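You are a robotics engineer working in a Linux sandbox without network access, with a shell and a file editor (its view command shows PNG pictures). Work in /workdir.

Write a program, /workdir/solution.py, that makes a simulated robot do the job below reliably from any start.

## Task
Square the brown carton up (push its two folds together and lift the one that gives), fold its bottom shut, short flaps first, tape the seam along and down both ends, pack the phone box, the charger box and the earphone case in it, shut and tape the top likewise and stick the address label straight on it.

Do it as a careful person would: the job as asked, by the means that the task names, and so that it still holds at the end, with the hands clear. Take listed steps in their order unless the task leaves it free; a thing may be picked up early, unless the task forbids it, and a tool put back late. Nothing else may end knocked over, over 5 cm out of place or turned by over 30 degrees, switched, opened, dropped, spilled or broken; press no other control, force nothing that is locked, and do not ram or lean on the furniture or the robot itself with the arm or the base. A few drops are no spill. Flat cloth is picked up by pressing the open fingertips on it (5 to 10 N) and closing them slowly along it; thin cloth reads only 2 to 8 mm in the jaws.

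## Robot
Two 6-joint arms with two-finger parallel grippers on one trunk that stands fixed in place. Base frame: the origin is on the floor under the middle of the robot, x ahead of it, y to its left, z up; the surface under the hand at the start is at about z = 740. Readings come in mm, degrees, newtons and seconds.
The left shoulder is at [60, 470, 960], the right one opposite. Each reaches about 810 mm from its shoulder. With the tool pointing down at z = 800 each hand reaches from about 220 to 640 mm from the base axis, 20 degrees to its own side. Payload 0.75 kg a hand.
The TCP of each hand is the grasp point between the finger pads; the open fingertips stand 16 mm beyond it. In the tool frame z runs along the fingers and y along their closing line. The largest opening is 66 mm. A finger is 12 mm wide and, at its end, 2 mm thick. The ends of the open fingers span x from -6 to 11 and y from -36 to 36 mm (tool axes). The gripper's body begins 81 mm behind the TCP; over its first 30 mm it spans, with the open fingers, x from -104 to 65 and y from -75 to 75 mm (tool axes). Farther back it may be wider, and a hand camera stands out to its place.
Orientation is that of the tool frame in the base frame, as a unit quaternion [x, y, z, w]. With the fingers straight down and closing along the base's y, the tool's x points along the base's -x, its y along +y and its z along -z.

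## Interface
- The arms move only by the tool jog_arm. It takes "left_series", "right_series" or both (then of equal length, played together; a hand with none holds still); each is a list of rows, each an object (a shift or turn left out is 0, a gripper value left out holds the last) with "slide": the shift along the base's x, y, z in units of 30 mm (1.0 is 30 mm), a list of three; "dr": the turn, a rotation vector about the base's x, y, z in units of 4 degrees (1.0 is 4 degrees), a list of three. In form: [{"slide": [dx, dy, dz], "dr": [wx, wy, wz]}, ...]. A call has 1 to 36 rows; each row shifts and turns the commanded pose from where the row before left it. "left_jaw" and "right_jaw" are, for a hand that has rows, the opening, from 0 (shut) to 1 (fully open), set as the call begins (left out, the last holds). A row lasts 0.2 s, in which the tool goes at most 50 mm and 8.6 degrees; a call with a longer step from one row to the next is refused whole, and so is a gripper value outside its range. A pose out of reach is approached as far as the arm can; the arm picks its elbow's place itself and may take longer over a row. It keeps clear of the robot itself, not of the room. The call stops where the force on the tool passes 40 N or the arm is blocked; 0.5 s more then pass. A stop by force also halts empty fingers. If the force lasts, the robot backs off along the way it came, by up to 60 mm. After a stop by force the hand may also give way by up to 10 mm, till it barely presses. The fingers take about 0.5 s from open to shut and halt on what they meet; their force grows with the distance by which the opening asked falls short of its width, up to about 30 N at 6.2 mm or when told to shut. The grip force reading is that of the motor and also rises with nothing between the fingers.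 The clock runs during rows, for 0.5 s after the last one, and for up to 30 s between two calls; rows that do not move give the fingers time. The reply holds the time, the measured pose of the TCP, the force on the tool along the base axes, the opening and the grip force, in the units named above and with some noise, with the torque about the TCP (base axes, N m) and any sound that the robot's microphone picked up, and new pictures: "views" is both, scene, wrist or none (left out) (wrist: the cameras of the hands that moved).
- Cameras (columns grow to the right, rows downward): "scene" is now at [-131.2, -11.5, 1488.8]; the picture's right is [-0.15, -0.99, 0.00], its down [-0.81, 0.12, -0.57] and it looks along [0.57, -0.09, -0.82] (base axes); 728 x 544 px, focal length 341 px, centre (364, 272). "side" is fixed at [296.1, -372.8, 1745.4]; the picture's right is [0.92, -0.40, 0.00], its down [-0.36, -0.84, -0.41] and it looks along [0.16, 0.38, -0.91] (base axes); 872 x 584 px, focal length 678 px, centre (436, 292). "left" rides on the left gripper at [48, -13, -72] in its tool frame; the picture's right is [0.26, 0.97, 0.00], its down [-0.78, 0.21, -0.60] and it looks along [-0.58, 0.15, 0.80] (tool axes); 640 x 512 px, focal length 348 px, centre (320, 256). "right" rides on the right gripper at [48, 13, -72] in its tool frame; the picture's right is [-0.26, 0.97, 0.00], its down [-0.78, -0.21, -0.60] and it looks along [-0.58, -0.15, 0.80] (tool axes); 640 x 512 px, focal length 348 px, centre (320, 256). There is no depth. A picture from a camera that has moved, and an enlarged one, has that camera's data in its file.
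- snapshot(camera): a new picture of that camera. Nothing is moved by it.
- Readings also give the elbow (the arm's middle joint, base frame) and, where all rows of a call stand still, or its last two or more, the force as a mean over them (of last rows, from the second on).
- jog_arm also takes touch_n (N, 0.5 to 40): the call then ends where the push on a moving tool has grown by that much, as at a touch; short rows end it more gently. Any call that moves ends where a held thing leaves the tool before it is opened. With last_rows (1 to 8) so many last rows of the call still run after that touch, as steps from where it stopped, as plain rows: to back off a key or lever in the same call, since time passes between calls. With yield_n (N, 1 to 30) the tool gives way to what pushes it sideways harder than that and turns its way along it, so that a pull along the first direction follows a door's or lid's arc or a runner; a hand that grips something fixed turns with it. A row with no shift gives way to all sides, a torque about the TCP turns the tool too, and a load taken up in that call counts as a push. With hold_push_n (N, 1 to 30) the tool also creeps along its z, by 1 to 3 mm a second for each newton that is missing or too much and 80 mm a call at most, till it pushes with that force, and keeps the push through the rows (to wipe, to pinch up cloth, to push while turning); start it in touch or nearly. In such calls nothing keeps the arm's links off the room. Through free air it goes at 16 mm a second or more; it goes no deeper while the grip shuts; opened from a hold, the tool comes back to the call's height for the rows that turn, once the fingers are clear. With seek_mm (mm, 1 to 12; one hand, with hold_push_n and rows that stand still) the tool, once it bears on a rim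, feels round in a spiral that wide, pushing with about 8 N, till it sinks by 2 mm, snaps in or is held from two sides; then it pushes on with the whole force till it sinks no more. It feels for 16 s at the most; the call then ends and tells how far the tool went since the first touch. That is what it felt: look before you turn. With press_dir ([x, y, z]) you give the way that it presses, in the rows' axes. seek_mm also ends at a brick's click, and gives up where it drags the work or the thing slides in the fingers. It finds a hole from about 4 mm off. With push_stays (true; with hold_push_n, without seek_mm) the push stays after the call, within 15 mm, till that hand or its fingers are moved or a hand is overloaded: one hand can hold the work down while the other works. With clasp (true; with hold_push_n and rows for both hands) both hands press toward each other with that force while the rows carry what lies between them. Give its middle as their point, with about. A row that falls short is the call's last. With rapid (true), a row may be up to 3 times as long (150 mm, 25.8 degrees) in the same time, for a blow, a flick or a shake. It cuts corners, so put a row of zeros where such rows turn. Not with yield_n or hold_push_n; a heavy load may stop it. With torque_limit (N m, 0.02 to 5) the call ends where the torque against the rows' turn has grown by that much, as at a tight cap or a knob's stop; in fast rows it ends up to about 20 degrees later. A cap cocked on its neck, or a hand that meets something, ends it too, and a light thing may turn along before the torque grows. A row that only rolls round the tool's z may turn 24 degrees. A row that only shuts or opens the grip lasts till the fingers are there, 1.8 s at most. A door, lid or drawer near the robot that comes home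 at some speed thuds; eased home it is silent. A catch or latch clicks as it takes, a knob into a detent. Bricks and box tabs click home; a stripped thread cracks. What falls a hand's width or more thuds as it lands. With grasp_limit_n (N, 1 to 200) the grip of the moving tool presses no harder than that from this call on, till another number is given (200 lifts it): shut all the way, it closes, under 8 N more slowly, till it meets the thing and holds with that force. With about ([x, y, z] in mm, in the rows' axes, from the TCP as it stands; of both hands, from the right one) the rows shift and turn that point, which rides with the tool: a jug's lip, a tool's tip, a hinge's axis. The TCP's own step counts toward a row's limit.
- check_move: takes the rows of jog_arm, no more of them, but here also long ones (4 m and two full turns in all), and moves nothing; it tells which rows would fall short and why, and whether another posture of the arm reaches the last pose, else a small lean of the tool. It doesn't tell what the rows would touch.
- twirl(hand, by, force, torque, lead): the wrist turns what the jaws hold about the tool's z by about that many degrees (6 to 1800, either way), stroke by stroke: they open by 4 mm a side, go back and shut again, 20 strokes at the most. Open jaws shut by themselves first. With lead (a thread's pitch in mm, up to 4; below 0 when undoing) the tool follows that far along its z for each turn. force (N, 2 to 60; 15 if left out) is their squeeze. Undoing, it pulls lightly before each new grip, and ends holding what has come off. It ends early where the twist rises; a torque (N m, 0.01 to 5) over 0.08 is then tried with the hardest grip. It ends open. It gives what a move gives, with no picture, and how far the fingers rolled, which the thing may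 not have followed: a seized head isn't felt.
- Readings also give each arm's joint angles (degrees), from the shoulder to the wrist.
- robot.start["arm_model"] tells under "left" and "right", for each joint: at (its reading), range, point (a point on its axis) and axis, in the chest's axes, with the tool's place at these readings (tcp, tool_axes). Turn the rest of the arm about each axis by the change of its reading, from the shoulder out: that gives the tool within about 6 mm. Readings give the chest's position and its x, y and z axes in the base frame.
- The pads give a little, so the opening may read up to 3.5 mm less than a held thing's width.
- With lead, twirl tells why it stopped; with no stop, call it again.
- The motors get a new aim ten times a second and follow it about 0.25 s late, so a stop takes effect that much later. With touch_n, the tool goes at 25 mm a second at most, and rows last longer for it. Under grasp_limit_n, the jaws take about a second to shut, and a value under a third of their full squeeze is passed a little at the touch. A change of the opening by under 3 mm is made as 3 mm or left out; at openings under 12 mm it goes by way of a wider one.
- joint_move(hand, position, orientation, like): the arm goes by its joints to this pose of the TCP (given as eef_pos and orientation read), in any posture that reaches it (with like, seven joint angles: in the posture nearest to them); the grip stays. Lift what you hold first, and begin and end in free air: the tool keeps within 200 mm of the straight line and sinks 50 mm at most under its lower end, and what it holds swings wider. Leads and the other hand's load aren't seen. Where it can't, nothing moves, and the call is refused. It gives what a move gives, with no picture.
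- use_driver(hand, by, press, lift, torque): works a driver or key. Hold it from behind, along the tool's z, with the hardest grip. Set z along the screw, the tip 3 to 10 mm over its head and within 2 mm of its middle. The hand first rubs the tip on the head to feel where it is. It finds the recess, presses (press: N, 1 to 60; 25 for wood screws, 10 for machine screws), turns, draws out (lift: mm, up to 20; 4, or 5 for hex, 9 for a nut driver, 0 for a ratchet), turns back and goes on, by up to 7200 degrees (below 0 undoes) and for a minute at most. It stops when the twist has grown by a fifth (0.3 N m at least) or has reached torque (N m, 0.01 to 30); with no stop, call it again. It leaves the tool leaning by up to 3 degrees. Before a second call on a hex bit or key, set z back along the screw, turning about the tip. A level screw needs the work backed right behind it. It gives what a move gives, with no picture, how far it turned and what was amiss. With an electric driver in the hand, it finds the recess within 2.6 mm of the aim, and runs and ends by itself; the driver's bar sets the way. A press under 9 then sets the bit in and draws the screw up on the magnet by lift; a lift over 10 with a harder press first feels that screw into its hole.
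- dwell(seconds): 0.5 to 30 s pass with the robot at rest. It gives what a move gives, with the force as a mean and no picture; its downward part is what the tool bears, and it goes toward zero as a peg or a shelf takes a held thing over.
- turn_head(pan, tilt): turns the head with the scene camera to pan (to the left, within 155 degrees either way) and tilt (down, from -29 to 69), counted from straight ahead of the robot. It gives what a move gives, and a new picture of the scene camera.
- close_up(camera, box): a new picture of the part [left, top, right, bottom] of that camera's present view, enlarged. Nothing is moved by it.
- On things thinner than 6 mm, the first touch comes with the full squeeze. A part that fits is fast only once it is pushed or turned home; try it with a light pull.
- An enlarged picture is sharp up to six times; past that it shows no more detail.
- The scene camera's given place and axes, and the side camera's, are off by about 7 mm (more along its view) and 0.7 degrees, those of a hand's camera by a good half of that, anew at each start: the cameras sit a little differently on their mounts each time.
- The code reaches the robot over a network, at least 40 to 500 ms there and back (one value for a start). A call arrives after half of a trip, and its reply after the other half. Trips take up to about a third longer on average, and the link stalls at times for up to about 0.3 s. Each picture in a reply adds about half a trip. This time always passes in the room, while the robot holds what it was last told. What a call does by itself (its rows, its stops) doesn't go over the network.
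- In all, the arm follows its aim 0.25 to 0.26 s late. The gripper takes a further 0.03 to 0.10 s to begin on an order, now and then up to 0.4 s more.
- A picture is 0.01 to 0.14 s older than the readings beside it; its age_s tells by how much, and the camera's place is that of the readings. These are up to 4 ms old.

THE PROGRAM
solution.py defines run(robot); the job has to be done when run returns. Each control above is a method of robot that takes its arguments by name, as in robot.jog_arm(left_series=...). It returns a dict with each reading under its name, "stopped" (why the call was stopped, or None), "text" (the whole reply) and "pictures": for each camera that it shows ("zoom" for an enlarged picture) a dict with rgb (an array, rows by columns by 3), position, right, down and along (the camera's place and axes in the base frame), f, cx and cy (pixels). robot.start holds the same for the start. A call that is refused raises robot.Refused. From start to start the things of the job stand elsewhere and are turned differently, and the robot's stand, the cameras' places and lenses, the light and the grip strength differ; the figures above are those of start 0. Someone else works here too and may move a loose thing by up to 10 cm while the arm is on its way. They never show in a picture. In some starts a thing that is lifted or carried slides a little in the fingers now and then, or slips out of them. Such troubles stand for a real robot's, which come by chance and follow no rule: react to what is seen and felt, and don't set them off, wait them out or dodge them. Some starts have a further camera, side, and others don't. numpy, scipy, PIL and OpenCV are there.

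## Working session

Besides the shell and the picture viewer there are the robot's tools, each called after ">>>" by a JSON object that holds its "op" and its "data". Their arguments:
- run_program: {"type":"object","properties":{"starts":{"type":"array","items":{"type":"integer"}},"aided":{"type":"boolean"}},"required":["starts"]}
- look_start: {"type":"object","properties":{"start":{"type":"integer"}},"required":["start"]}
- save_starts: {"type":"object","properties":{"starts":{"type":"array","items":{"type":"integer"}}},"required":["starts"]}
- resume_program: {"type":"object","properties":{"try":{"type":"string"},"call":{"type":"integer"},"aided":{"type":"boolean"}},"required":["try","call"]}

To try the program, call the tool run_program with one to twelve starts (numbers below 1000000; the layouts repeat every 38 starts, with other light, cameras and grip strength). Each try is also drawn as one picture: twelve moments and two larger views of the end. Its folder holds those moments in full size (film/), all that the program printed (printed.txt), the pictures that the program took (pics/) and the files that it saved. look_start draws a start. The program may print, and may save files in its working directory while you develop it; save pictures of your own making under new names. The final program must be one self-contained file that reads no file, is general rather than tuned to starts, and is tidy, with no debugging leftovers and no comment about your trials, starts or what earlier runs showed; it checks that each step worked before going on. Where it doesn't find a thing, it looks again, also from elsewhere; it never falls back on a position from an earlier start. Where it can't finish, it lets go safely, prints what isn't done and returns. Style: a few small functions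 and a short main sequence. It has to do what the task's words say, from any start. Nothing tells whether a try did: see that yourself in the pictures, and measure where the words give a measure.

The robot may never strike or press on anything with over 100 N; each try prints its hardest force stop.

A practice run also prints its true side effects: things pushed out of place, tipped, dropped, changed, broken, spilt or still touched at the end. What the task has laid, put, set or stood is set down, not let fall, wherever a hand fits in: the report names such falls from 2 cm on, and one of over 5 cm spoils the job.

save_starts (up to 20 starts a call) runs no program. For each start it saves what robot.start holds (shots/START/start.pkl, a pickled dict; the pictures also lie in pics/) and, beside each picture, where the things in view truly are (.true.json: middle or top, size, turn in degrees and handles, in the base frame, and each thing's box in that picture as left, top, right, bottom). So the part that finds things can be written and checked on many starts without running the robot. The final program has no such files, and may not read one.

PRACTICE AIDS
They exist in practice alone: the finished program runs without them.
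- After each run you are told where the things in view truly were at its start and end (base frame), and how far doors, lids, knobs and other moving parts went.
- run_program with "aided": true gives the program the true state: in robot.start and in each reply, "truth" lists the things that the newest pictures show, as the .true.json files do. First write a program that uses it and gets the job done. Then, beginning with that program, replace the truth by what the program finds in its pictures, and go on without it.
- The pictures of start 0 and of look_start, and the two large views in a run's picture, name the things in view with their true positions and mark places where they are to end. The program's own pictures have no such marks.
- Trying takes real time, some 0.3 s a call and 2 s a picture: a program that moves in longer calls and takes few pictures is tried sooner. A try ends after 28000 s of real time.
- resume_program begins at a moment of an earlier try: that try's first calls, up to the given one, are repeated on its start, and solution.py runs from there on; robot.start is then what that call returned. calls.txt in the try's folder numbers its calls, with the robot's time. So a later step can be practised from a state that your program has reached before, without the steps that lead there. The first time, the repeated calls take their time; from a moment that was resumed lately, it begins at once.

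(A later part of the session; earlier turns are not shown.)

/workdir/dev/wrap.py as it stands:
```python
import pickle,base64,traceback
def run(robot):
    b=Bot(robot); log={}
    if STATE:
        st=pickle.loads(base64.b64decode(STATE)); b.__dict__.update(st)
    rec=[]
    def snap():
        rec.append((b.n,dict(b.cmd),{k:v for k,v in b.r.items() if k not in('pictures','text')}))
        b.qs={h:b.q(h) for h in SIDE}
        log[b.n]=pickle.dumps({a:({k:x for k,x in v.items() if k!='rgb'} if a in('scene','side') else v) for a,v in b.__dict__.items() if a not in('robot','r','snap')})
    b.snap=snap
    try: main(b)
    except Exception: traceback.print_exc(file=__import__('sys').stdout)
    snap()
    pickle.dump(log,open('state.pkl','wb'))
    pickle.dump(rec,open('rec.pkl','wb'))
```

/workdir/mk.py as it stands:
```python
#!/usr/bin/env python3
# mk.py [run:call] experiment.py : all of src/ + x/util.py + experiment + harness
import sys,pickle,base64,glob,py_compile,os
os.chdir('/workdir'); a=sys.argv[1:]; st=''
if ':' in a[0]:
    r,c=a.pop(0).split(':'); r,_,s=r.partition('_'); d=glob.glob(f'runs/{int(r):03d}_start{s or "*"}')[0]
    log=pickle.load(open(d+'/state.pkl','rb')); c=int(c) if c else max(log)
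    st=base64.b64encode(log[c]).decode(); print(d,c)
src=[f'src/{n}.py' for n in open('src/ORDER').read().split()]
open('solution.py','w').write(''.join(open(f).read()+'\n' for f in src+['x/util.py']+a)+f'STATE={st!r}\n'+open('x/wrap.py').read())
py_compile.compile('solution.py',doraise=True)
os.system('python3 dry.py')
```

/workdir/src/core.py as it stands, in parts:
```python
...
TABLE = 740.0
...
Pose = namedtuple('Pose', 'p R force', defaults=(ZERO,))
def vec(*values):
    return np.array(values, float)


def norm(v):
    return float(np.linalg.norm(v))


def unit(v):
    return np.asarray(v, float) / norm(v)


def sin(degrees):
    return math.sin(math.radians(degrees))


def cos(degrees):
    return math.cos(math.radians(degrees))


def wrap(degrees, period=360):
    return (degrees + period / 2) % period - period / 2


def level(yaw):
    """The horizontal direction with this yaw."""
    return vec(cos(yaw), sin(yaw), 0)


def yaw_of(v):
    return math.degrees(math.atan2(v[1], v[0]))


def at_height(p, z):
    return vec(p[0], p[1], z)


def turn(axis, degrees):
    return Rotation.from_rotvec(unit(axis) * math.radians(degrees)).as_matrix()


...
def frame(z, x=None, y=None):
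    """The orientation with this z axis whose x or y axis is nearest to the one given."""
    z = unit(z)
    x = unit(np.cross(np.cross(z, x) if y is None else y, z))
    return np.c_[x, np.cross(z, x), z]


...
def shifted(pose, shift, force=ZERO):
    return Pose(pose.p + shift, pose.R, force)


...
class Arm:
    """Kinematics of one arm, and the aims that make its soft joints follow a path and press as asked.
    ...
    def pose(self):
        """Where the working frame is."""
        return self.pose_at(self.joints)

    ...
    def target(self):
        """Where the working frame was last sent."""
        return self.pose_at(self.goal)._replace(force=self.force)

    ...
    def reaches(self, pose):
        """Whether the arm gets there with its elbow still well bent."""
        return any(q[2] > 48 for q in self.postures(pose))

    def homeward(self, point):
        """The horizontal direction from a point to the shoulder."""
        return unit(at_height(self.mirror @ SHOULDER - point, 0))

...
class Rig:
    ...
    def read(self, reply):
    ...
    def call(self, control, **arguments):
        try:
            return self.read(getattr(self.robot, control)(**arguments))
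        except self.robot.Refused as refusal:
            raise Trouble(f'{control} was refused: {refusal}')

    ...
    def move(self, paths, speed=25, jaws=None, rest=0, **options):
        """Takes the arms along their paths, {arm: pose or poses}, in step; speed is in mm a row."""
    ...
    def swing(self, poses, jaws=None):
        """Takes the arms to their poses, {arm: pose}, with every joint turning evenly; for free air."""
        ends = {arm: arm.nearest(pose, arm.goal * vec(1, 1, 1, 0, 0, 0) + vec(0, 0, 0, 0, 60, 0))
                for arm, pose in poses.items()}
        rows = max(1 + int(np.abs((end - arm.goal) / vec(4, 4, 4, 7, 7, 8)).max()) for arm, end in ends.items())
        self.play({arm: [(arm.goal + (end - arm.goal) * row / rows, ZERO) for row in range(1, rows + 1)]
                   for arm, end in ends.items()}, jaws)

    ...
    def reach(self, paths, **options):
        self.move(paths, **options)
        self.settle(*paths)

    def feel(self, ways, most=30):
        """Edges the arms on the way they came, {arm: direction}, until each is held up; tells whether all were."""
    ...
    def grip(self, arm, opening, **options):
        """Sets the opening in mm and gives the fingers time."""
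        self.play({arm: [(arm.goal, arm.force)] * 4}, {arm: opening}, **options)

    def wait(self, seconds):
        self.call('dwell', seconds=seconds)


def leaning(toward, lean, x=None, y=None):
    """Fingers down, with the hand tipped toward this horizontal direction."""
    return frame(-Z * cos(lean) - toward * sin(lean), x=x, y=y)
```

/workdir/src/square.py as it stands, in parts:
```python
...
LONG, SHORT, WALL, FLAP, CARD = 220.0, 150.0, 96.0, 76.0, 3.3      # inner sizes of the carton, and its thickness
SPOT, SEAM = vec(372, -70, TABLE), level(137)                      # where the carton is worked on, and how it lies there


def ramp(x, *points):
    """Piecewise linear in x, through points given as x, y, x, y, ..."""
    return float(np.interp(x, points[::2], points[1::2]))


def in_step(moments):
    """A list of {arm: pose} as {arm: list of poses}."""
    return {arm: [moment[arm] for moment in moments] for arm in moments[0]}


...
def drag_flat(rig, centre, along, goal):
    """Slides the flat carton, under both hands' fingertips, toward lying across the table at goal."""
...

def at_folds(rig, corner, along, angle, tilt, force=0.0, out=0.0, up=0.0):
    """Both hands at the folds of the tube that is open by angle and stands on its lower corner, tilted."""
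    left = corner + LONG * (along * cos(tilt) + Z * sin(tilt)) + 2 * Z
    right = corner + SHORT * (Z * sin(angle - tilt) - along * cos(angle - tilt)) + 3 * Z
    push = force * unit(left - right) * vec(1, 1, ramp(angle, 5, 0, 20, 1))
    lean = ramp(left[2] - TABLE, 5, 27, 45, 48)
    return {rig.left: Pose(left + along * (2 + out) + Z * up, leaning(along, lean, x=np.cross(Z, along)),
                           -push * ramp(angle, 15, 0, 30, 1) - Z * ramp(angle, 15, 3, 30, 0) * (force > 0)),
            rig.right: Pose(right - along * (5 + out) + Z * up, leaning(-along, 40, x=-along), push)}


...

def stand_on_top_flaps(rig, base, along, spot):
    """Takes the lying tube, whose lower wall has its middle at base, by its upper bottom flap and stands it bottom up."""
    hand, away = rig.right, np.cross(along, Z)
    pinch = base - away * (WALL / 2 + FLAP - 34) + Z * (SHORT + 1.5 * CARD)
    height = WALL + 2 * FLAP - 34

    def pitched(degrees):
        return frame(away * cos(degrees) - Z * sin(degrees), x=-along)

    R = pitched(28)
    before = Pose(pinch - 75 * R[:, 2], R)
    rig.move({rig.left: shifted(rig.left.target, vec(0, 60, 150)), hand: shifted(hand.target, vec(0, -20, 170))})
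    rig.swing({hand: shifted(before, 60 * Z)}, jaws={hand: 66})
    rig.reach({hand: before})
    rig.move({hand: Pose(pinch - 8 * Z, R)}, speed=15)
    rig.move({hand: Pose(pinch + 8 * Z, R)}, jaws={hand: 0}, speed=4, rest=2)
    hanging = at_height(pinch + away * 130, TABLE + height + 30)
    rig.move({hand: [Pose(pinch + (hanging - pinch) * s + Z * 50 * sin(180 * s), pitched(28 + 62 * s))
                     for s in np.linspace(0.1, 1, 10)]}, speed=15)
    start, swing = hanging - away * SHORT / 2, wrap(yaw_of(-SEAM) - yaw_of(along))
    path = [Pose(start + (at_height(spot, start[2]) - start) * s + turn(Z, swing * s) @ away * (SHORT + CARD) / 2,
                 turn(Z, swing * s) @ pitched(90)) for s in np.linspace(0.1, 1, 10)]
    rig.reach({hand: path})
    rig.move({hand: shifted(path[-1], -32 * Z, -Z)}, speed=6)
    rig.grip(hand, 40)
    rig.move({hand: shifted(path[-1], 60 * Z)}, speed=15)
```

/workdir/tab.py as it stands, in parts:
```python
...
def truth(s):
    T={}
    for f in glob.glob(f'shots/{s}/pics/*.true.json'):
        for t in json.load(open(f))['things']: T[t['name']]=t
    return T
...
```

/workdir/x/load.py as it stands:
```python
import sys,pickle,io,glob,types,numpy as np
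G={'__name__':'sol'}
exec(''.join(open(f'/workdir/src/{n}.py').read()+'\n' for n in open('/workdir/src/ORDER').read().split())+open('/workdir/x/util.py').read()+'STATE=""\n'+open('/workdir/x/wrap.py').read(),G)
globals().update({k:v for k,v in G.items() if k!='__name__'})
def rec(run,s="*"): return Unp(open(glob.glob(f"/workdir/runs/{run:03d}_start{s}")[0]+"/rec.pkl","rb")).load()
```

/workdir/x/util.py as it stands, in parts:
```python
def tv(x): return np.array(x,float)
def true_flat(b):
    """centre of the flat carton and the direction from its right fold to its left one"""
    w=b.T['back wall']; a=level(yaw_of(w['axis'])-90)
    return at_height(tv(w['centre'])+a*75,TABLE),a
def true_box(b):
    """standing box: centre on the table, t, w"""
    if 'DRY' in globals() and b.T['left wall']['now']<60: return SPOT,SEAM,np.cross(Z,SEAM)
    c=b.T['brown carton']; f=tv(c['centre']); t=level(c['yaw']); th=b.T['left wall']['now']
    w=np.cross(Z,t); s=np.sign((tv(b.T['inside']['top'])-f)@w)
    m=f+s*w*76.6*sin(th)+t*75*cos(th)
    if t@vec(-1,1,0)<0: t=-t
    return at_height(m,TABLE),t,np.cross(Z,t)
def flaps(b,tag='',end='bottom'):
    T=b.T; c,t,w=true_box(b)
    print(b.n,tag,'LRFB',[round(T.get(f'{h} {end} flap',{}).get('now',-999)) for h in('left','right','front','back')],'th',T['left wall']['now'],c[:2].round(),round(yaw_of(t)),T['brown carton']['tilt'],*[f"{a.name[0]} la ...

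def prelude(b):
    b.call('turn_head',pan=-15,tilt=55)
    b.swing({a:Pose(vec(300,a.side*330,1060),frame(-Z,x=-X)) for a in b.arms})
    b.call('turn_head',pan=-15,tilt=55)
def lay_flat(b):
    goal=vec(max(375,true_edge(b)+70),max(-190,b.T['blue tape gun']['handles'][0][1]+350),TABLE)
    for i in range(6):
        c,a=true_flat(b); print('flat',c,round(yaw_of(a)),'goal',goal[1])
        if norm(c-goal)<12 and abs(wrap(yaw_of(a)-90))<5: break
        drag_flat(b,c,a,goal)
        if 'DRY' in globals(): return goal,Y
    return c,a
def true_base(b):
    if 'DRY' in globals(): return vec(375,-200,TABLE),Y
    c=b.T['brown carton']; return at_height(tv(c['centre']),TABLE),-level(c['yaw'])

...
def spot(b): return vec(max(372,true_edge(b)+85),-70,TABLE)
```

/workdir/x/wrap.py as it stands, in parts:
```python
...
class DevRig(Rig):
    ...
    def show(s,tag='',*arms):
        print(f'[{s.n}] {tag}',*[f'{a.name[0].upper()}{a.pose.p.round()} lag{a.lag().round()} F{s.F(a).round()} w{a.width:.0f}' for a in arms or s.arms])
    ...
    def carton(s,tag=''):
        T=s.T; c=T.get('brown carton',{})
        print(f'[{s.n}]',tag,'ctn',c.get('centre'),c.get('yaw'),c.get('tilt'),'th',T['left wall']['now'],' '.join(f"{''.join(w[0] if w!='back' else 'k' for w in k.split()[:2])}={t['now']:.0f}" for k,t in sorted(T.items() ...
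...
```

```bash
cd /workdir
python3 - <<'E'
s=open('src/square.py').read()
a=s.index('def at_folds'); b=s.index('def stand_on_top')
s=s[:a]+'''def at_folds(rig, corner, along, angle=0.0, tilt=0.0, force=0.0, out=0.0, up=0.0):
    """Both hands at the folds of the tube that is open by angle and stands on its lower corner, tilted."""
    left = corner + LONG * (along * cos(tilt) + Z * sin(tilt))
    right = corner + SHORT * (Z * sin(angle - tilt) - along * cos(angle - tilt))
    push = force * unit(left - right)
    lean_left, lean_right = ramp(left[2] - TABLE, 5, 29, 45, 48), ramp(angle, 7, 28, 40, 40)
    return {rig.left: Pose(left + along * out + Z * up, leaning(along, lean_left, x=np.cross(Z, along)), -push * min(1, tilt / 4)),
            rig.right: Pose(right - along * (out + 5) + Z * (up + 3), leaning(-along, lean_right, x=-along), push)}


def squeeze_open(rig, centre, along, hover=0.5):
    """Pushes the folds together, lifting the right one, until the tube is bent well past square."""
    left, right = rig.arms
    corner = centre - along * (LONG - SHORT) / 2
    rig.move(at_folds(rig, corner, along, out=13, up=75), jaws={left: 0, right: 30})
    rig.reach(at_folds(rig, corner, along, out=13, up=40))
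    rig.move(at_folds(rig, corner, along, out=13, up=9), speed=15)
    rig.feel({left: -Z, right: -Z}); rig.show('down')
    start = Pose(right.pose.p + hover * Z, right.target.R)
    rig.move({right: [start, shifted(start, along * ((left.pose.p - start.p) @ along - LONG - SHORT + 8))]}, speed=6)
    rig.move({right: Pose(right.pose.p, start.R, 10 * along)}, speed=4); rig.show('in')
    errors = {arm: arm.pose.p - pose.p for arm, pose in at_folds(rig, corner, along).items()}
    closed = norm(left.pose.p - right.pose.p)

    def hands(*state, **offsets):
        return {arm: shifted(pose, errors[arm], pose.force) for arm, pose in at_folds(rig, corner, along, *state, **offsets).items()}

    for angle, force in ((3, 13), (7, 14), (7, 26), (15, 15)):
        rig.move({right: hands(angle, 0, force)[right]}, speed=5); rig.show(angle); rig.carton()
    rig.move(in_step([hands(a, ramp(a, 15, 0, 125, 35), ramp(a, 30, 11, 60, 5)) for a in (22, 30, 50, 70, 90, 110, 128)]), speed=8)
    rig.show('open'); rig.carton(); rig.wait(30)
    rig.move(in_step([hands(120, 22, 2), hands(108, 11), hands(92, 4), hands(85, 2, out=5)]), speed=8)
    rig.move(hands(90, out=40, up=40), speed=12)


'''+s[b:]
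open('src/square.py','w').write(s)
E
cat > x/a1.py <<'E'
def main(b):
    prelude(b)
    c,a=lay_flat(b)
    squeeze_open(b,c,a); b.carton('squared')
    stand_on_top_flaps(b,*true_base(b),spot(b)); flaps(b,'S1')
E
./mk.py x/a1.py
```

```text
dry left: [ 30. -15.  80. -17.   8. -29.] .. [ 63.  48. 103.  85.  92.  49.] right: [  -4.  -15.   71.  -80.    7. -140.] .. [ 97.  30. 138.  57.  95.  96.]
```

>>> {"op": "run_program", "data": {"starts": [9,12], "aided": true}}

```text
start 9: the program ran to its end; ended at 6 s after 3 calls; force stops 0; side effects: none; picture: runs/073_start9/film.png
truly, at the start (base frame, mm): brown carton middle [458.0, -107.0, 742.0], turned -61.0 degrees; phone box middle [322.0, 185.0, 757.0], turned -105.0 degrees; brown carton inside top [421.0, -127.0, 818.0], turned -61.0 degrees; charger box middle [441.0, 238.0, 757.0], turned 64.0 degrees; earphone case middle [444.0, 109.0, 752.0], turned 170.0 degrees; address label middle [625.0, 103.0, 815.0], turned -91.0 degrees; brown carton left bottom flap middle [369.0, -117.0, 748.0], turned to 0.0 degrees (shut 90.0, open 0.0); brown carton front bottom flap middle [383.0, -149.0, 742.0], turned to 0.0 degrees (shut 90.0, open 0.0); brown carton left wall middle [441.0, -76.0, 748.0], turned to 2.0 degrees (shut 90.0, open 0.0); brown carton left top flap middle [513.0, -36.0, 748.0], turned to 0.0 degrees (shut 90.0, open 0.0); brown carton front top flap middle [533.0, -65.0, 742.0], turned to 0.0 degrees (shut 90.0, open 0.0); brown carton back bottom flap middle [456.0, -280.0, 751.0], turned to 0.0 degrees (shut 90.0, open 0.0); brown carton back wall middle [531.0, -238.0, 751.0], turned to 178.0 degrees (shut 90.0, open 0.0); yellow test lead middle [325.0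, 386.0, 743.0]; white test lead middle [430.0, 389.0, 742.0]; brown carton back top flap middle [607.0, -195.0, 751.0], turned to 0.0 degrees (shut 90.0, open 0.0)
truly, at the end (base frame, mm): brown carton middle [458.0, -107.0, 742.0], turned -61.0 degrees; phone box middle [322.0, 185.0, 757.0], turned -105.0 degrees; brown carton inside top [421.0, -127.0, 818.0], turned -61.0 degrees; charger box middle [441.0, 238.0, 757.0], turned 64.0 degrees; earphone case middle [444.0, 109.0, 752.0], turned 170.0 degrees; address label middle [625.0, 103.0, 815.0], turned -91.0 degrees; yellow test lead middle [325.0, 386.0, 743.0]; white test lead middle [430.0, 389.0, 742.0]; brown carton back bottom flap middle [456.0, -280.0, 751.0], turned to 0.0 degrees (shut 90.0, open 0.0); yellow banana plug middle [303.0, 533.0, 746.0], turned 0.0 degrees; yellow banana plug middle [347.0, 533.0, 746.0], turned 0.0 degrees; brown carton front bottom flap middle [383.0, -149.0, 742.0], turned to 0.0 degrees (shut 90.0, open 0.0); brown carton left bottom flap middle [369.0, -117.0, 748.0], turned to 0.0 degrees (shut 90.0, open 0.0); white usb plug middle [408.0, 531.0, 744.0], turned 0.0 degrees; brown carton back wall middle [531.0, -238.0, 751.0], turned to 178.0 degrees (shut 90.0, open 0.0); white usb plug middle [452.0, 531.0, 744.0], turned 0.0 degrees
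truly, parts that move: brown carton left bottom flap turns from 90 (shut) to 0 (open) degrees: 0 at the start, 0 to 0 on the way, 0 at the end; brown carton front bottom flap turns from 90 (shut) to 0 (open) degrees: 0 at the start, 0 to 0 on the way, 0 at the end; brown carton left wall turns from 90 (shut) to 0 (open) degrees: 2 at the start, 2 to 2 on the way, 2 at the end; brown carton left top flap turns from 90 (shut) to 0 (open) degrees: 0 at the start, 0 to 0 on the way, 0 at the end; brown carton front top flap turns from 90 (shut) to 0 (open) degrees: 0 at the start, 0 to 0 on the way, 0 at the end; brown carton back bottom flap turns from 90 (shut) to 0 (open) degrees: 0 at the start, 0 to 0 on the way, 0 at the end; brown carton back wall turns from 90 (shut) to 0 (open) degrees: 178 at the start, 178 to 178 on the way, 178 at the end; brown carton back top flap turns from 90 (shut) to 0 (open) degrees: 0 at the start, 0 to 0 on the way, 0 at the end
Traceback (most recent call last):
  File "solution.py", line 566, in run
    try: main(b)
         ~~~~^^^
  File "solution.py", line 510, in main
    c,a=lay_flat(b)
        ~~~~~~~~^^^
  File "solution.py", line 494, in lay_flat
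    goal=vec(max(375,true_edge(b)+70),max(-190,b.T['blue tape gun']['handles'][0][1]+350),TABLE)
                                               ~~~^^^^^^^^^^^^^^^^^
KeyError: 'blue tape gun'
[3] end L[ 301.  330. 1059.] lag[-1.  0.  1.] F[ 6. -5.  3.] w66 R[ 301. -329. 1062.] lag[-1. -1. -2.] F[6. 4. 2.] w66

start 12: the program ran to its end; ended at 113 s after 45 calls; force stops 0; side effects: none; picture: runs/073_start12/film.png
truly, at the start (base frame, mm): brown carton middle [430.0, -95.0, 742.0], turned -90.0 degrees; phone box middle [304.0, 194.0, 757.0], turned -86.0 degrees; brown carton inside top [388.0, -95.0, 818.0], turned -90.0 degrees; charger box middle [416.0, 84.0, 757.0], turned -28.0 degrees; earphone case middle [504.0, 57.0, 752.0], turned 77.0 degrees; address label middle [585.0, 130.0, 815.0], turned -90.0 degrees; brown carton left bottom flap middle [348.0, -60.0, 748.0], turned to 0.0 degrees (shut 90.0, open 0.0); brown carton front bottom flap middle [344.0, -95.0, 742.0], turned to 0.0 degrees (shut 90.0, open 0.0); brown carton left wall middle [430.0, -60.0, 748.0], turned to 2.0 degrees (shut 90.0, open 0.0); brown carton back bottom flap middle [344.0, -245.0, 751.0], turned to 0.0 degrees (shut 90.0, open 0.0); brown carton back wall middle [430.0, -245.0, 751.0], turned to 178.0 degrees (shut 90.0, open 0.0); brown carton left top flap middle [512.0, -60.0, 748.0], turned to 0.0 degrees (shut 90.0, open 0.0); brown carton front top flap middle [516.0, -95.0, 742.0], turned to 0.0 degrees (shut 90.0, open 0.0); brown carton back top flap middle [516.0, -245.0, 751.0], turned to 0.0 degrees (shut 90.0, open 0.0); label feeder middle [611.0, 130.0, 777.0], turned -90.0 degrees; yellow test lead middle [325.0, 386.0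, 743.0]
truly, at the end (base frame, mm): brown carton middle [380.0, -72.0, 742.0], turned -89.0 degrees; phone box middle [304.0, 194.0, 757.0], turned -86.0 degrees; brown carton inside top [338.0, -73.0, 818.0], turned -89.0 degrees; charger box middle [416.0, 84.0, 757.0], turned -28.0 degrees; earphone case middle [505.0, 61.0, 752.0], turned 78.0 degrees; address label middle [585.0, 130.0, 815.0], turned -90.0 degrees; brown carton left wall middle [380.0, -37.0, 748.0], turned to 2.0 degrees (shut 90.0, open 0.0); brown carton left bottom flap middle [297.0, -38.0, 748.0], turned to 0.4 degrees (shut 90.0, open 0.0); brown carton left top flap middle [462.0, -35.0, 748.0], turned to 0.0 degrees (shut 90.0, open 0.0); label feeder middle [611.0, 130.0, 777.0], turned -90.0 degrees; brown carton front bottom flap middle [294.0, -74.0, 742.0], turned to -0.0 degrees (shut 90.0, open 0.0); brown carton front top flap middle [467.0, -70.0, 742.0], turned to 0.0 degrees (shut 90.0, open 0.0); brown carton back bottom flap middle [297.0, -223.0, 751.0], turned to 0.0 degrees (shut 90.0, open 0.0); brown carton back wall middle [383.0, -222.0, 751.0], turned to 178.0 degrees (shut 90.0, open 0.0); yellow test lead middle [325.0, 386.0, 743.0]; white test lead middle [430.0, 389.0, 742.0]
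truly, parts that move: brown carton left bottom flap turns from 90 (shut) to 0 (open) degrees: 0 at the start, 0 to 0.4 on the way, 0.4 at the end; brown carton front bottom flap turns from 90 (shut) to 0 (open) degrees: 0 at the start, 0 to 0 on the way, -0 at the end; brown carton left wall turns from 90 (shut) to 0 (open) degrees: 2 at the start, 2 to 2 on the way, 2 at the end; brown carton back bottom flap turns from 90 (shut) to 0 (open) degrees: 0 at the start, 0 to 0 on the way, 0 at the end; brown carton back wall turns from 90 (shut) to 0 (open) degrees: 178 at the start, 178 to 178 on the way, 178 at the end; brown carton left top flap turns from 90 (shut) to 0 (open) degrees: 0 at the start, 0 to 0 on the way, 0 at the end; brown carton front top flap turns from 90 (shut) to 0 (open) degrees: 0 at the start, 0 to 0 on the way, 0 at the end; brown carton back top flap turns from 90 (shut) to 0 (open) degrees: 0 at the start, 0 to 0 on the way, 0 at the end
flat [ 430. -170.  740.] 90 goal -168.0
flat [ 381.5 -168.   740. ] 91 goal -168.0
[20] down L[378.  21. 748.] lag[  0.   9. -11.] F[-5.  4. 10.] w0 R[ 392. -371.  739.] lag[-6. -0. -5.] F[-7. -1. 16.] w31
[22] in L[377.  20. 748.] lag[  1.  10. -11.] F[-5.  3. 10.] w0 R[ 397. -326.  747.] lag[  2. -16.  -4.] F[-6. -2.  4.] w30
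[23] 3 L[377.  20. 748.] lag[  1.  10. -11.] F[-4.  2. 10.] w0 R[ 389. -304.  760.] lag[  8. -22.  -5.] F[ 7.  1. -7.] w30
[23]  ctn [380.0, -72.0, 742.0] -89.0 0 th 2.0 
[24] 7 L[377.  20. 748.] lag[  1.  10. -11.] F[-5.  3.  9.] w0 R[ 388. -302.  769.] lag[  8. -23.  -4.] F[ 6.  2. -8.] w30
[24]  ctn [380.0, -72.0, 742.0] -89.0 0 th 2.0 
[25] 7 L[377.  20. 747.] lag[  1.  10. -10.] F[-3.  2. 10.] w0 R[ 378. -284.  772.] lag[ 18. -41.  -7.] F[ 6.  2. -7.] w30
[25]  ctn [380.0, -72.0, 742.0] -89.0 0 th 2.0 
[26] 15 L[377.  20. 747.] lag[  0.  10. -10.] F[-4.  1.  9.] w0 R[ 383. -295.  789.] lag[ 13. -27.  -3.] F[ 6.  1. -6.] w30
[26]  ctn [380.0, -72.0, 742.0] -89.0 0 th 2.0 
[27] open L[372. -29. 878.] lag[ 6.  9. -4.] F[ 1. -0. -6.] w0 R[ 393. -159.  902.] lag[ 1. -9. -5.] F[-7. -4.  1.] w30
[27]  ctn [380.0, -72.0, 742.0] -89.0 0 th 2.0 
[30] squared ctn [380.0, -72.0, 742.0] -89.0 0 th 2.0 
45 S1 LRFB [0, -999, 0, 0] th 2.0 [ 379. -147.] 91 0 l lag[  4.   0. -10.] F2 r lag[-0.  1.  3.] F8
```

```bash
cd /workdir
cat > src/goods.py <<'E'
# ---------------------------------------------------------------- goods

# Something that lies flat: its middle, the way of its length, and its length, width and height.
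Thing = namedtuple('Thing', 'centre along size')
PACKING_LEAN, PACKING_HOLD = 18, {'charger box': 12, 'phone box': -28, 'earphone case': 0}


def outline(thing, margin=0.0):
    length, width = thing.along * (thing.size[0] / 2 + margin), np.cross(Z, thing.along) * (thing.size[1] / 2 + margin)
    return np.float32([thing.centre + length * i + width * j for i, j in ((1, 1), (-1, 1), (-1, -1), (1, -1))])[:, :2]


def overlap(thing, others, margin=0.0):
    """The area that a thing, grown by margin, shares with others."""
    return sum(cv2.intersectConvexConvex(outline(thing, margin), outline(other))[0] for other in others)


def grip_on(good, way, lean, offset=0.0):
    """Fingertips either side of a good, the hand tipped toward one of its ends (way is 1 or -1)."""
    toward = good.along * way
    return Pose(at_height(good.centre + toward * offset, TABLE + 6 + lean / 8), leaning(toward, lean, x=toward))


def clear_grips(arm, good, feeder, leans, offset=0.0):
    """The (way, lean) with which an arm can take a good without meeting the feeder, the easiest first."""
    options = []
    for lean in leans:
        for way in sorted((1, -1), key=lambda way: -way * good.along @ arm.homeward(good.centre)):
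            pose = grip_on(good, way, lean, offset)
            hand = Thing(pose.p + good.along * way * (20 + lean / 2), good.along, (90 + lean, 125))
            if all(arm.reaches(shifted(pose, Z * up)) for up in (0, 80)) and not overlap(hand, [feeder]):
                options.append((way, lean))
    return options


def can_pack(rig, name, good, feeder):
    return bool(clear_grips(rig.left, good, feeder, [PACKING_LEAN], PACKING_HOLD[name]))


def take(rig, arm, good, pose):
    """Picks a good up; tells whether it is in the hand."""
    width = good.size[1]
    rig.swing({arm: shifted(pose, 130 * Z)}, jaws={arm: width + 16})
    rig.reach({arm: shifted(pose, Z * (good.size[2] + 15))})
    rig.move({arm: pose}, speed=10); rig.show('at good', arm)
    rig.grip(arm, 0, grasp_limit_n=18)
    rig.move({arm: shifted(pose, 80 * Z)}, speed=15); rig.show('lifted', arm)
    return abs(arm.width - width) < 7


def put(rig, arm, pose):
    """Lowers what the hand holds until it rests, and lets go."""
    rig.reach({arm: shifted(pose, 30 * Z)})
    rig.move({arm: shifted(pose, -2 * Z)}, speed=8); rig.show('put', arm)
    rig.grip(arm, arm.width + 14, grasp_limit_n=200)
    rig.move({arm: shifted(pose, 100 * Z)})


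def parking(rig, name, scene, in_use):
    """An arm, a grip and a free place for a good: the nearest place from which it can be packed."""
    good = scene.goods[name]
    taken = [other for other in scene.goods.values() if other is not good] + [scene.feeder]
    places = [Thing(vec(x, y, TABLE), level(yaw), good.size) for x in np.arange(scene.edge + 30, 580, 12)
              for y in np.arange(0, scene.mat, 8) for yaw in (90, 120, 150, 180)]
    places.sort(key=lambda place: norm(place.centre - good.centre))
    grips = [(arm, way, lean) for arm in rig.arms for way, lean in clear_grips(arm, good, scene.feeder, (10, 20, 30, 45))]
    for place in places:
        corners = outline(place)
        if (corners[:, 0].min() < scene.edge + 12 or corners[:, 1].max() > scene.mat or overlap(place, in_use, 8)
                or overlap(place, taken, 20) or not can_pack(rig, name, place, scene.feeder)):
            continue
        for arm, way, lean in grips:
            for there, _ in clear_grips(arm, place, scene.feeder, [lean]):
                return arm, grip_on(good, way, lean), grip_on(place, there, lean)
    return None


def zones_in_use(scene):
    """Where the carton and the hands will be before the goods are packed."""
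    flat, goal = scene.flat, flat_goal(scene)
    sweep = [Thing(flat.centre + (goal - flat.centre) * s, turn(Z, wrap(90 - yaw_of(flat.along)) * s) @ flat.along, flat.size)
             for s in np.linspace(0.2, 1, 5)]
    return sweep + [Thing(goal, Y, (410, 270)), Thing(goal + 220 * Y, Y, (90, 70)),
                    Thing(work_spot(scene) + 15 * SEAM, SEAM, (290, 190))]


def move_one_aside(rig, scene):
    """Moves a good that is in the way, or hard to reach, to a better place; tells whether there was one."""
    in_use = zones_in_use(scene)
    for name, good in scene.goods.items():
        if overlap(good, in_use) or not can_pack(rig, name, good, scene.feeder):
            plan = parking(rig, name, scene, in_use)
            if plan:
                arm, source, target = plan
                if take(rig, arm, good, source):
                    rig.swing({arm: shifted(target, 80 * Z)})
                    put(rig, arm, target)
                return True
    return False
E
python3 - <<'E'
s=open('src/square.py').read()
s=s.replace("SPOT, SEAM = vec(372, -70, TABLE), level(137)                      # where the carton is worked on, and how it lies there",
"SEAM = level(137)                                                  # how the seam runs while the carton is worked on")
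s=s.replace('''def ramp(x''','''def work_spot(scene):
    return vec(max(372, scene.edge + 85), -62, TABLE)


def flat_goal(scene):
    """Where the flat carton is squared up: on the table, and with room for a hand between it and the tape gun."""
    return vec(max(375, scene.edge + 70), max(-190, (scene.gun.p + scene.gun.R @ GUN_HANDLE)[1] + 340), TABLE)


def ramp(x''')
open('src/square.py','w').write(s)
s=open('src/core.py').read()
s=s.replace('''    def wait(self''','''    def retire(self):
        """Takes both hands up and aside, out of the head's view of the table."""
        self.swing({arm: Pose(vec(280, 520 * arm.side, 1060), frame(-Z, x=-X)) for arm in self.arms})

    def wait(self''')
open('src/core.py','w').write(s)
s=open('x/util.py').read()
a=s.index('def prelude'); s=s[:a].replace('return SPOT,SEAM','return b.dev.get("spot",vec(372,-62,TABLE)),SEAM')+'''GUN_HANDLE=vec(-235.3,33.6,0)
Scene=namedtuple('Scene','edge mat flat gun feeder goods')
def true_scene(T):
    class B: pass
    B.T=T; lead=T.get('yellow test lead',{'centre':[325,386]})['centre']
    goods={}
    for k in('charger box','phone box','earphone case'):
        t=T[k]; L,W,H=t['size']; goods[k]=Thing(at_height(t['centre'],TABLE),level(t['yaw']+90*(W>L)),(max(L,W),min(L,W),H))
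    l=T['address label']; a=level(l['yaw']+90)
    g=T.get('blue tape gun',{'centre':[470,-500,769],'yaw':0}); G=turn(Z,g['yaw'])
    return Scene(lead[0]-85,lead[1]-116,Thing(*true_flat(B),(370,248)),Pose(tv(g['centre'])+G@vec(141.5,-50.5,0),G),Thing(at_height(l['centre'],TABLE)+a*15,a,(150,125)),goods)
def survey(b):
    b.retire(); b.call('turn_head',pan=-15,tilt=55); return true_scene(b.T)
def prelude(b):
    for i in range(1 if 'DRY' in globals() else 7):
        sc=survey(b)
        if not move_one_aside(b,sc): break
    b.dev['spot']=work_spot(sc); b.dev['scene']=sc
    return sc
def lay_flat(b):
    goal=flat_goal(b.dev['scene'])
    for i in range(6):
        c,a=true_flat(b); print('flat',c,round(yaw_of(a)),'goal',goal[1])
        if norm(c-goal)<12 and abs(wrap(yaw_of(a)-90))<5: break
        drag_flat(b,c,a,goal)
        if 'DRY' in globals(): return goal,Y
    return c,a
def true_base(b):
    if 'DRY' in globals(): return vec(375,-200,TABLE),Y
    c=b.T['brown carton']; return at_height(tv(c['centre']),TABLE),-level(c['yaw'])
def spot(b): return b.dev['spot']
'''
open('x/util.py','w').write(s)
E
echo "core square goods flaps" > src/ORDER
cat > tmp/park.py <<'E'
exec(open('/workdir/x/load.py').read())
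sys.path.insert(0,'/workdir'); from tab import truth
import time
class R: left,right=arms=Arm('left'),Arm('right')
S=.33; W,H=int(960*S),int(560*S); tiles=[]
for s in range(38):
    T={k.replace('brown carton ',''):v for k,v in truth(s).items()}
    if 'back wall' not in T:
        c=T['brown carton']; T['back wall']={'axis':level(c['yaw']-90),'centre':tv(c['centre'])+150*level(c['yaw'])}
    sc=true_scene(T); use=zones_in_use(sc); im=np.full((H,W,3),255,np.uint8)
    px=lambda P:np.int32(np.c_[(340-P[:,1])*S,(760-P[:,0])*S])
    for u in use: cv2.fillPoly(im,[px(outline(u))],(200,225,240))
    cv2.polylines(im,[px(outline(sc.feeder))],True,0)
    cols=dict(zip(sc.goods,((0,130,255),(130,130,130),(0,170,0))))
    for k,g in sc.goods.items(): cv2.polylines(im,[px(outline(g))],True,cols[k])
    log=[]; t0=time.time()
    for i in range(6):
        for k,g in sc.goods.items():
            if overlap(g,use) or not can_pack(R,k,g,sc.feeder):
                p=parking(R,k,sc,use)
                if p: sc.goods[k]=Thing(at_height(p[2].p,TABLE),unit(at_height(p[2].R[:,0],0)),g.size); log.append(k[0]+':'+p[0].name[0]); break
        else: break
    bad=[k for k,g in sc.goods.items() if overlap(g,use) or not can_pack(R,k,g,sc.feeder)]
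    if bad: print(s,log,'BAD',bad,round(time.time()-t0,1))
    for k,g in sc.goods.items(): cv2.fillPoly(im,[px(outline(g))],cols[k])
    cv2.polylines(im,[px(np.array([[sc.edge,-600],[sc.edge,sc.mat],[750,sc.mat]]))],False,0)
    cv2.putText(im,f'{s} {" ".join(log)}',(W-150,15),0,.45,(0,0,0),1); im[0]=im[:,0]=100; tiles.append(im)
tiles+=[tiles[0]*0]*2
cv2.imwrite('/workdir/tmp/a.png',np.vstack([np.hstack(tiles[i:i+5]) for i in range(0,40,5)]))
E
time python3 tmp/park.py
```

```text
Traceback (most recent call last):
  File "/workdir/tmp/park.py", line 19, in <module>
    if overlap(g,use) or not can_pack(R,k,g,sc.feeder):
       ~~~~~~~^^^^^^^
  File "<string>", line 463, in overlap
  File "<string>", line 463, in <genexpr>
cv2.error: OpenCV(4.12.0) /io/opencv/modules/imgproc/src/geometry.cpp:508: error: (-215:Assertion failed) n >= 0 && m >= 0 in function 'intersectConvexConvex'


real	0m0.806s
user	0m0.636s
sys	0m0.133s
```

```bash
cd /workdir; python3 - <<'E'
s=open('src/goods.py').read()
s=s.replace("np.float32([thing.centre + length * i + width * j for i, j in ((1, 1), (-1, 1), (-1, -1), (1, -1))])[:, :2]","np.float32([(thing.centre + length * i + width * j)[:2] for i, j in ((1, 1), (-1, 1), (-1, -1), (1, -1))])")
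open('src/goods.py','w').write(s)
E
time python3 tmp/park.py
```

```text
3 ['c:l'] BAD ['phone box', 'earphone case'] 3.6
8 ['c:l'] BAD ['phone box'] 0.7
11 ['e:l'] BAD ['charger box'] 5.8
12 ['c:l'] BAD ['earphone case'] 2.7
13 ['e:l'] BAD ['phone box'] 3.7
14 [] BAD ['phone box', 'earphone case'] 2.6
15 ['p:l', 'e:l'] BAD ['charger box'] 9.4
21 ['p:l'] BAD ['earphone case'] 2.7
22 [] BAD ['phone box', 'earphone case'] 2.1
23 [] BAD ['earphone case'] 2.3
25 [] BAD ['phone box', 'earphone case'] 3.2
27 ['p:l'] BAD ['earphone case'] 2.5
28 ['e:l'] BAD ['charger box'] 6.2
29 ['p:l'] BAD ['earphone case'] 1.9
30 ['e:l'] BAD ['phone box'] 2.8
34 ['c:l'] BAD ['phone box', 'earphone case'] 2.4
35 ['p:l', 'e:l'] BAD ['charger box'] 4.8
37 ['c:l', 'e:l'] BAD ['phone box'] 1.9
real	1m8.139s
user	1m8.187s
sys	0m0.104s
```

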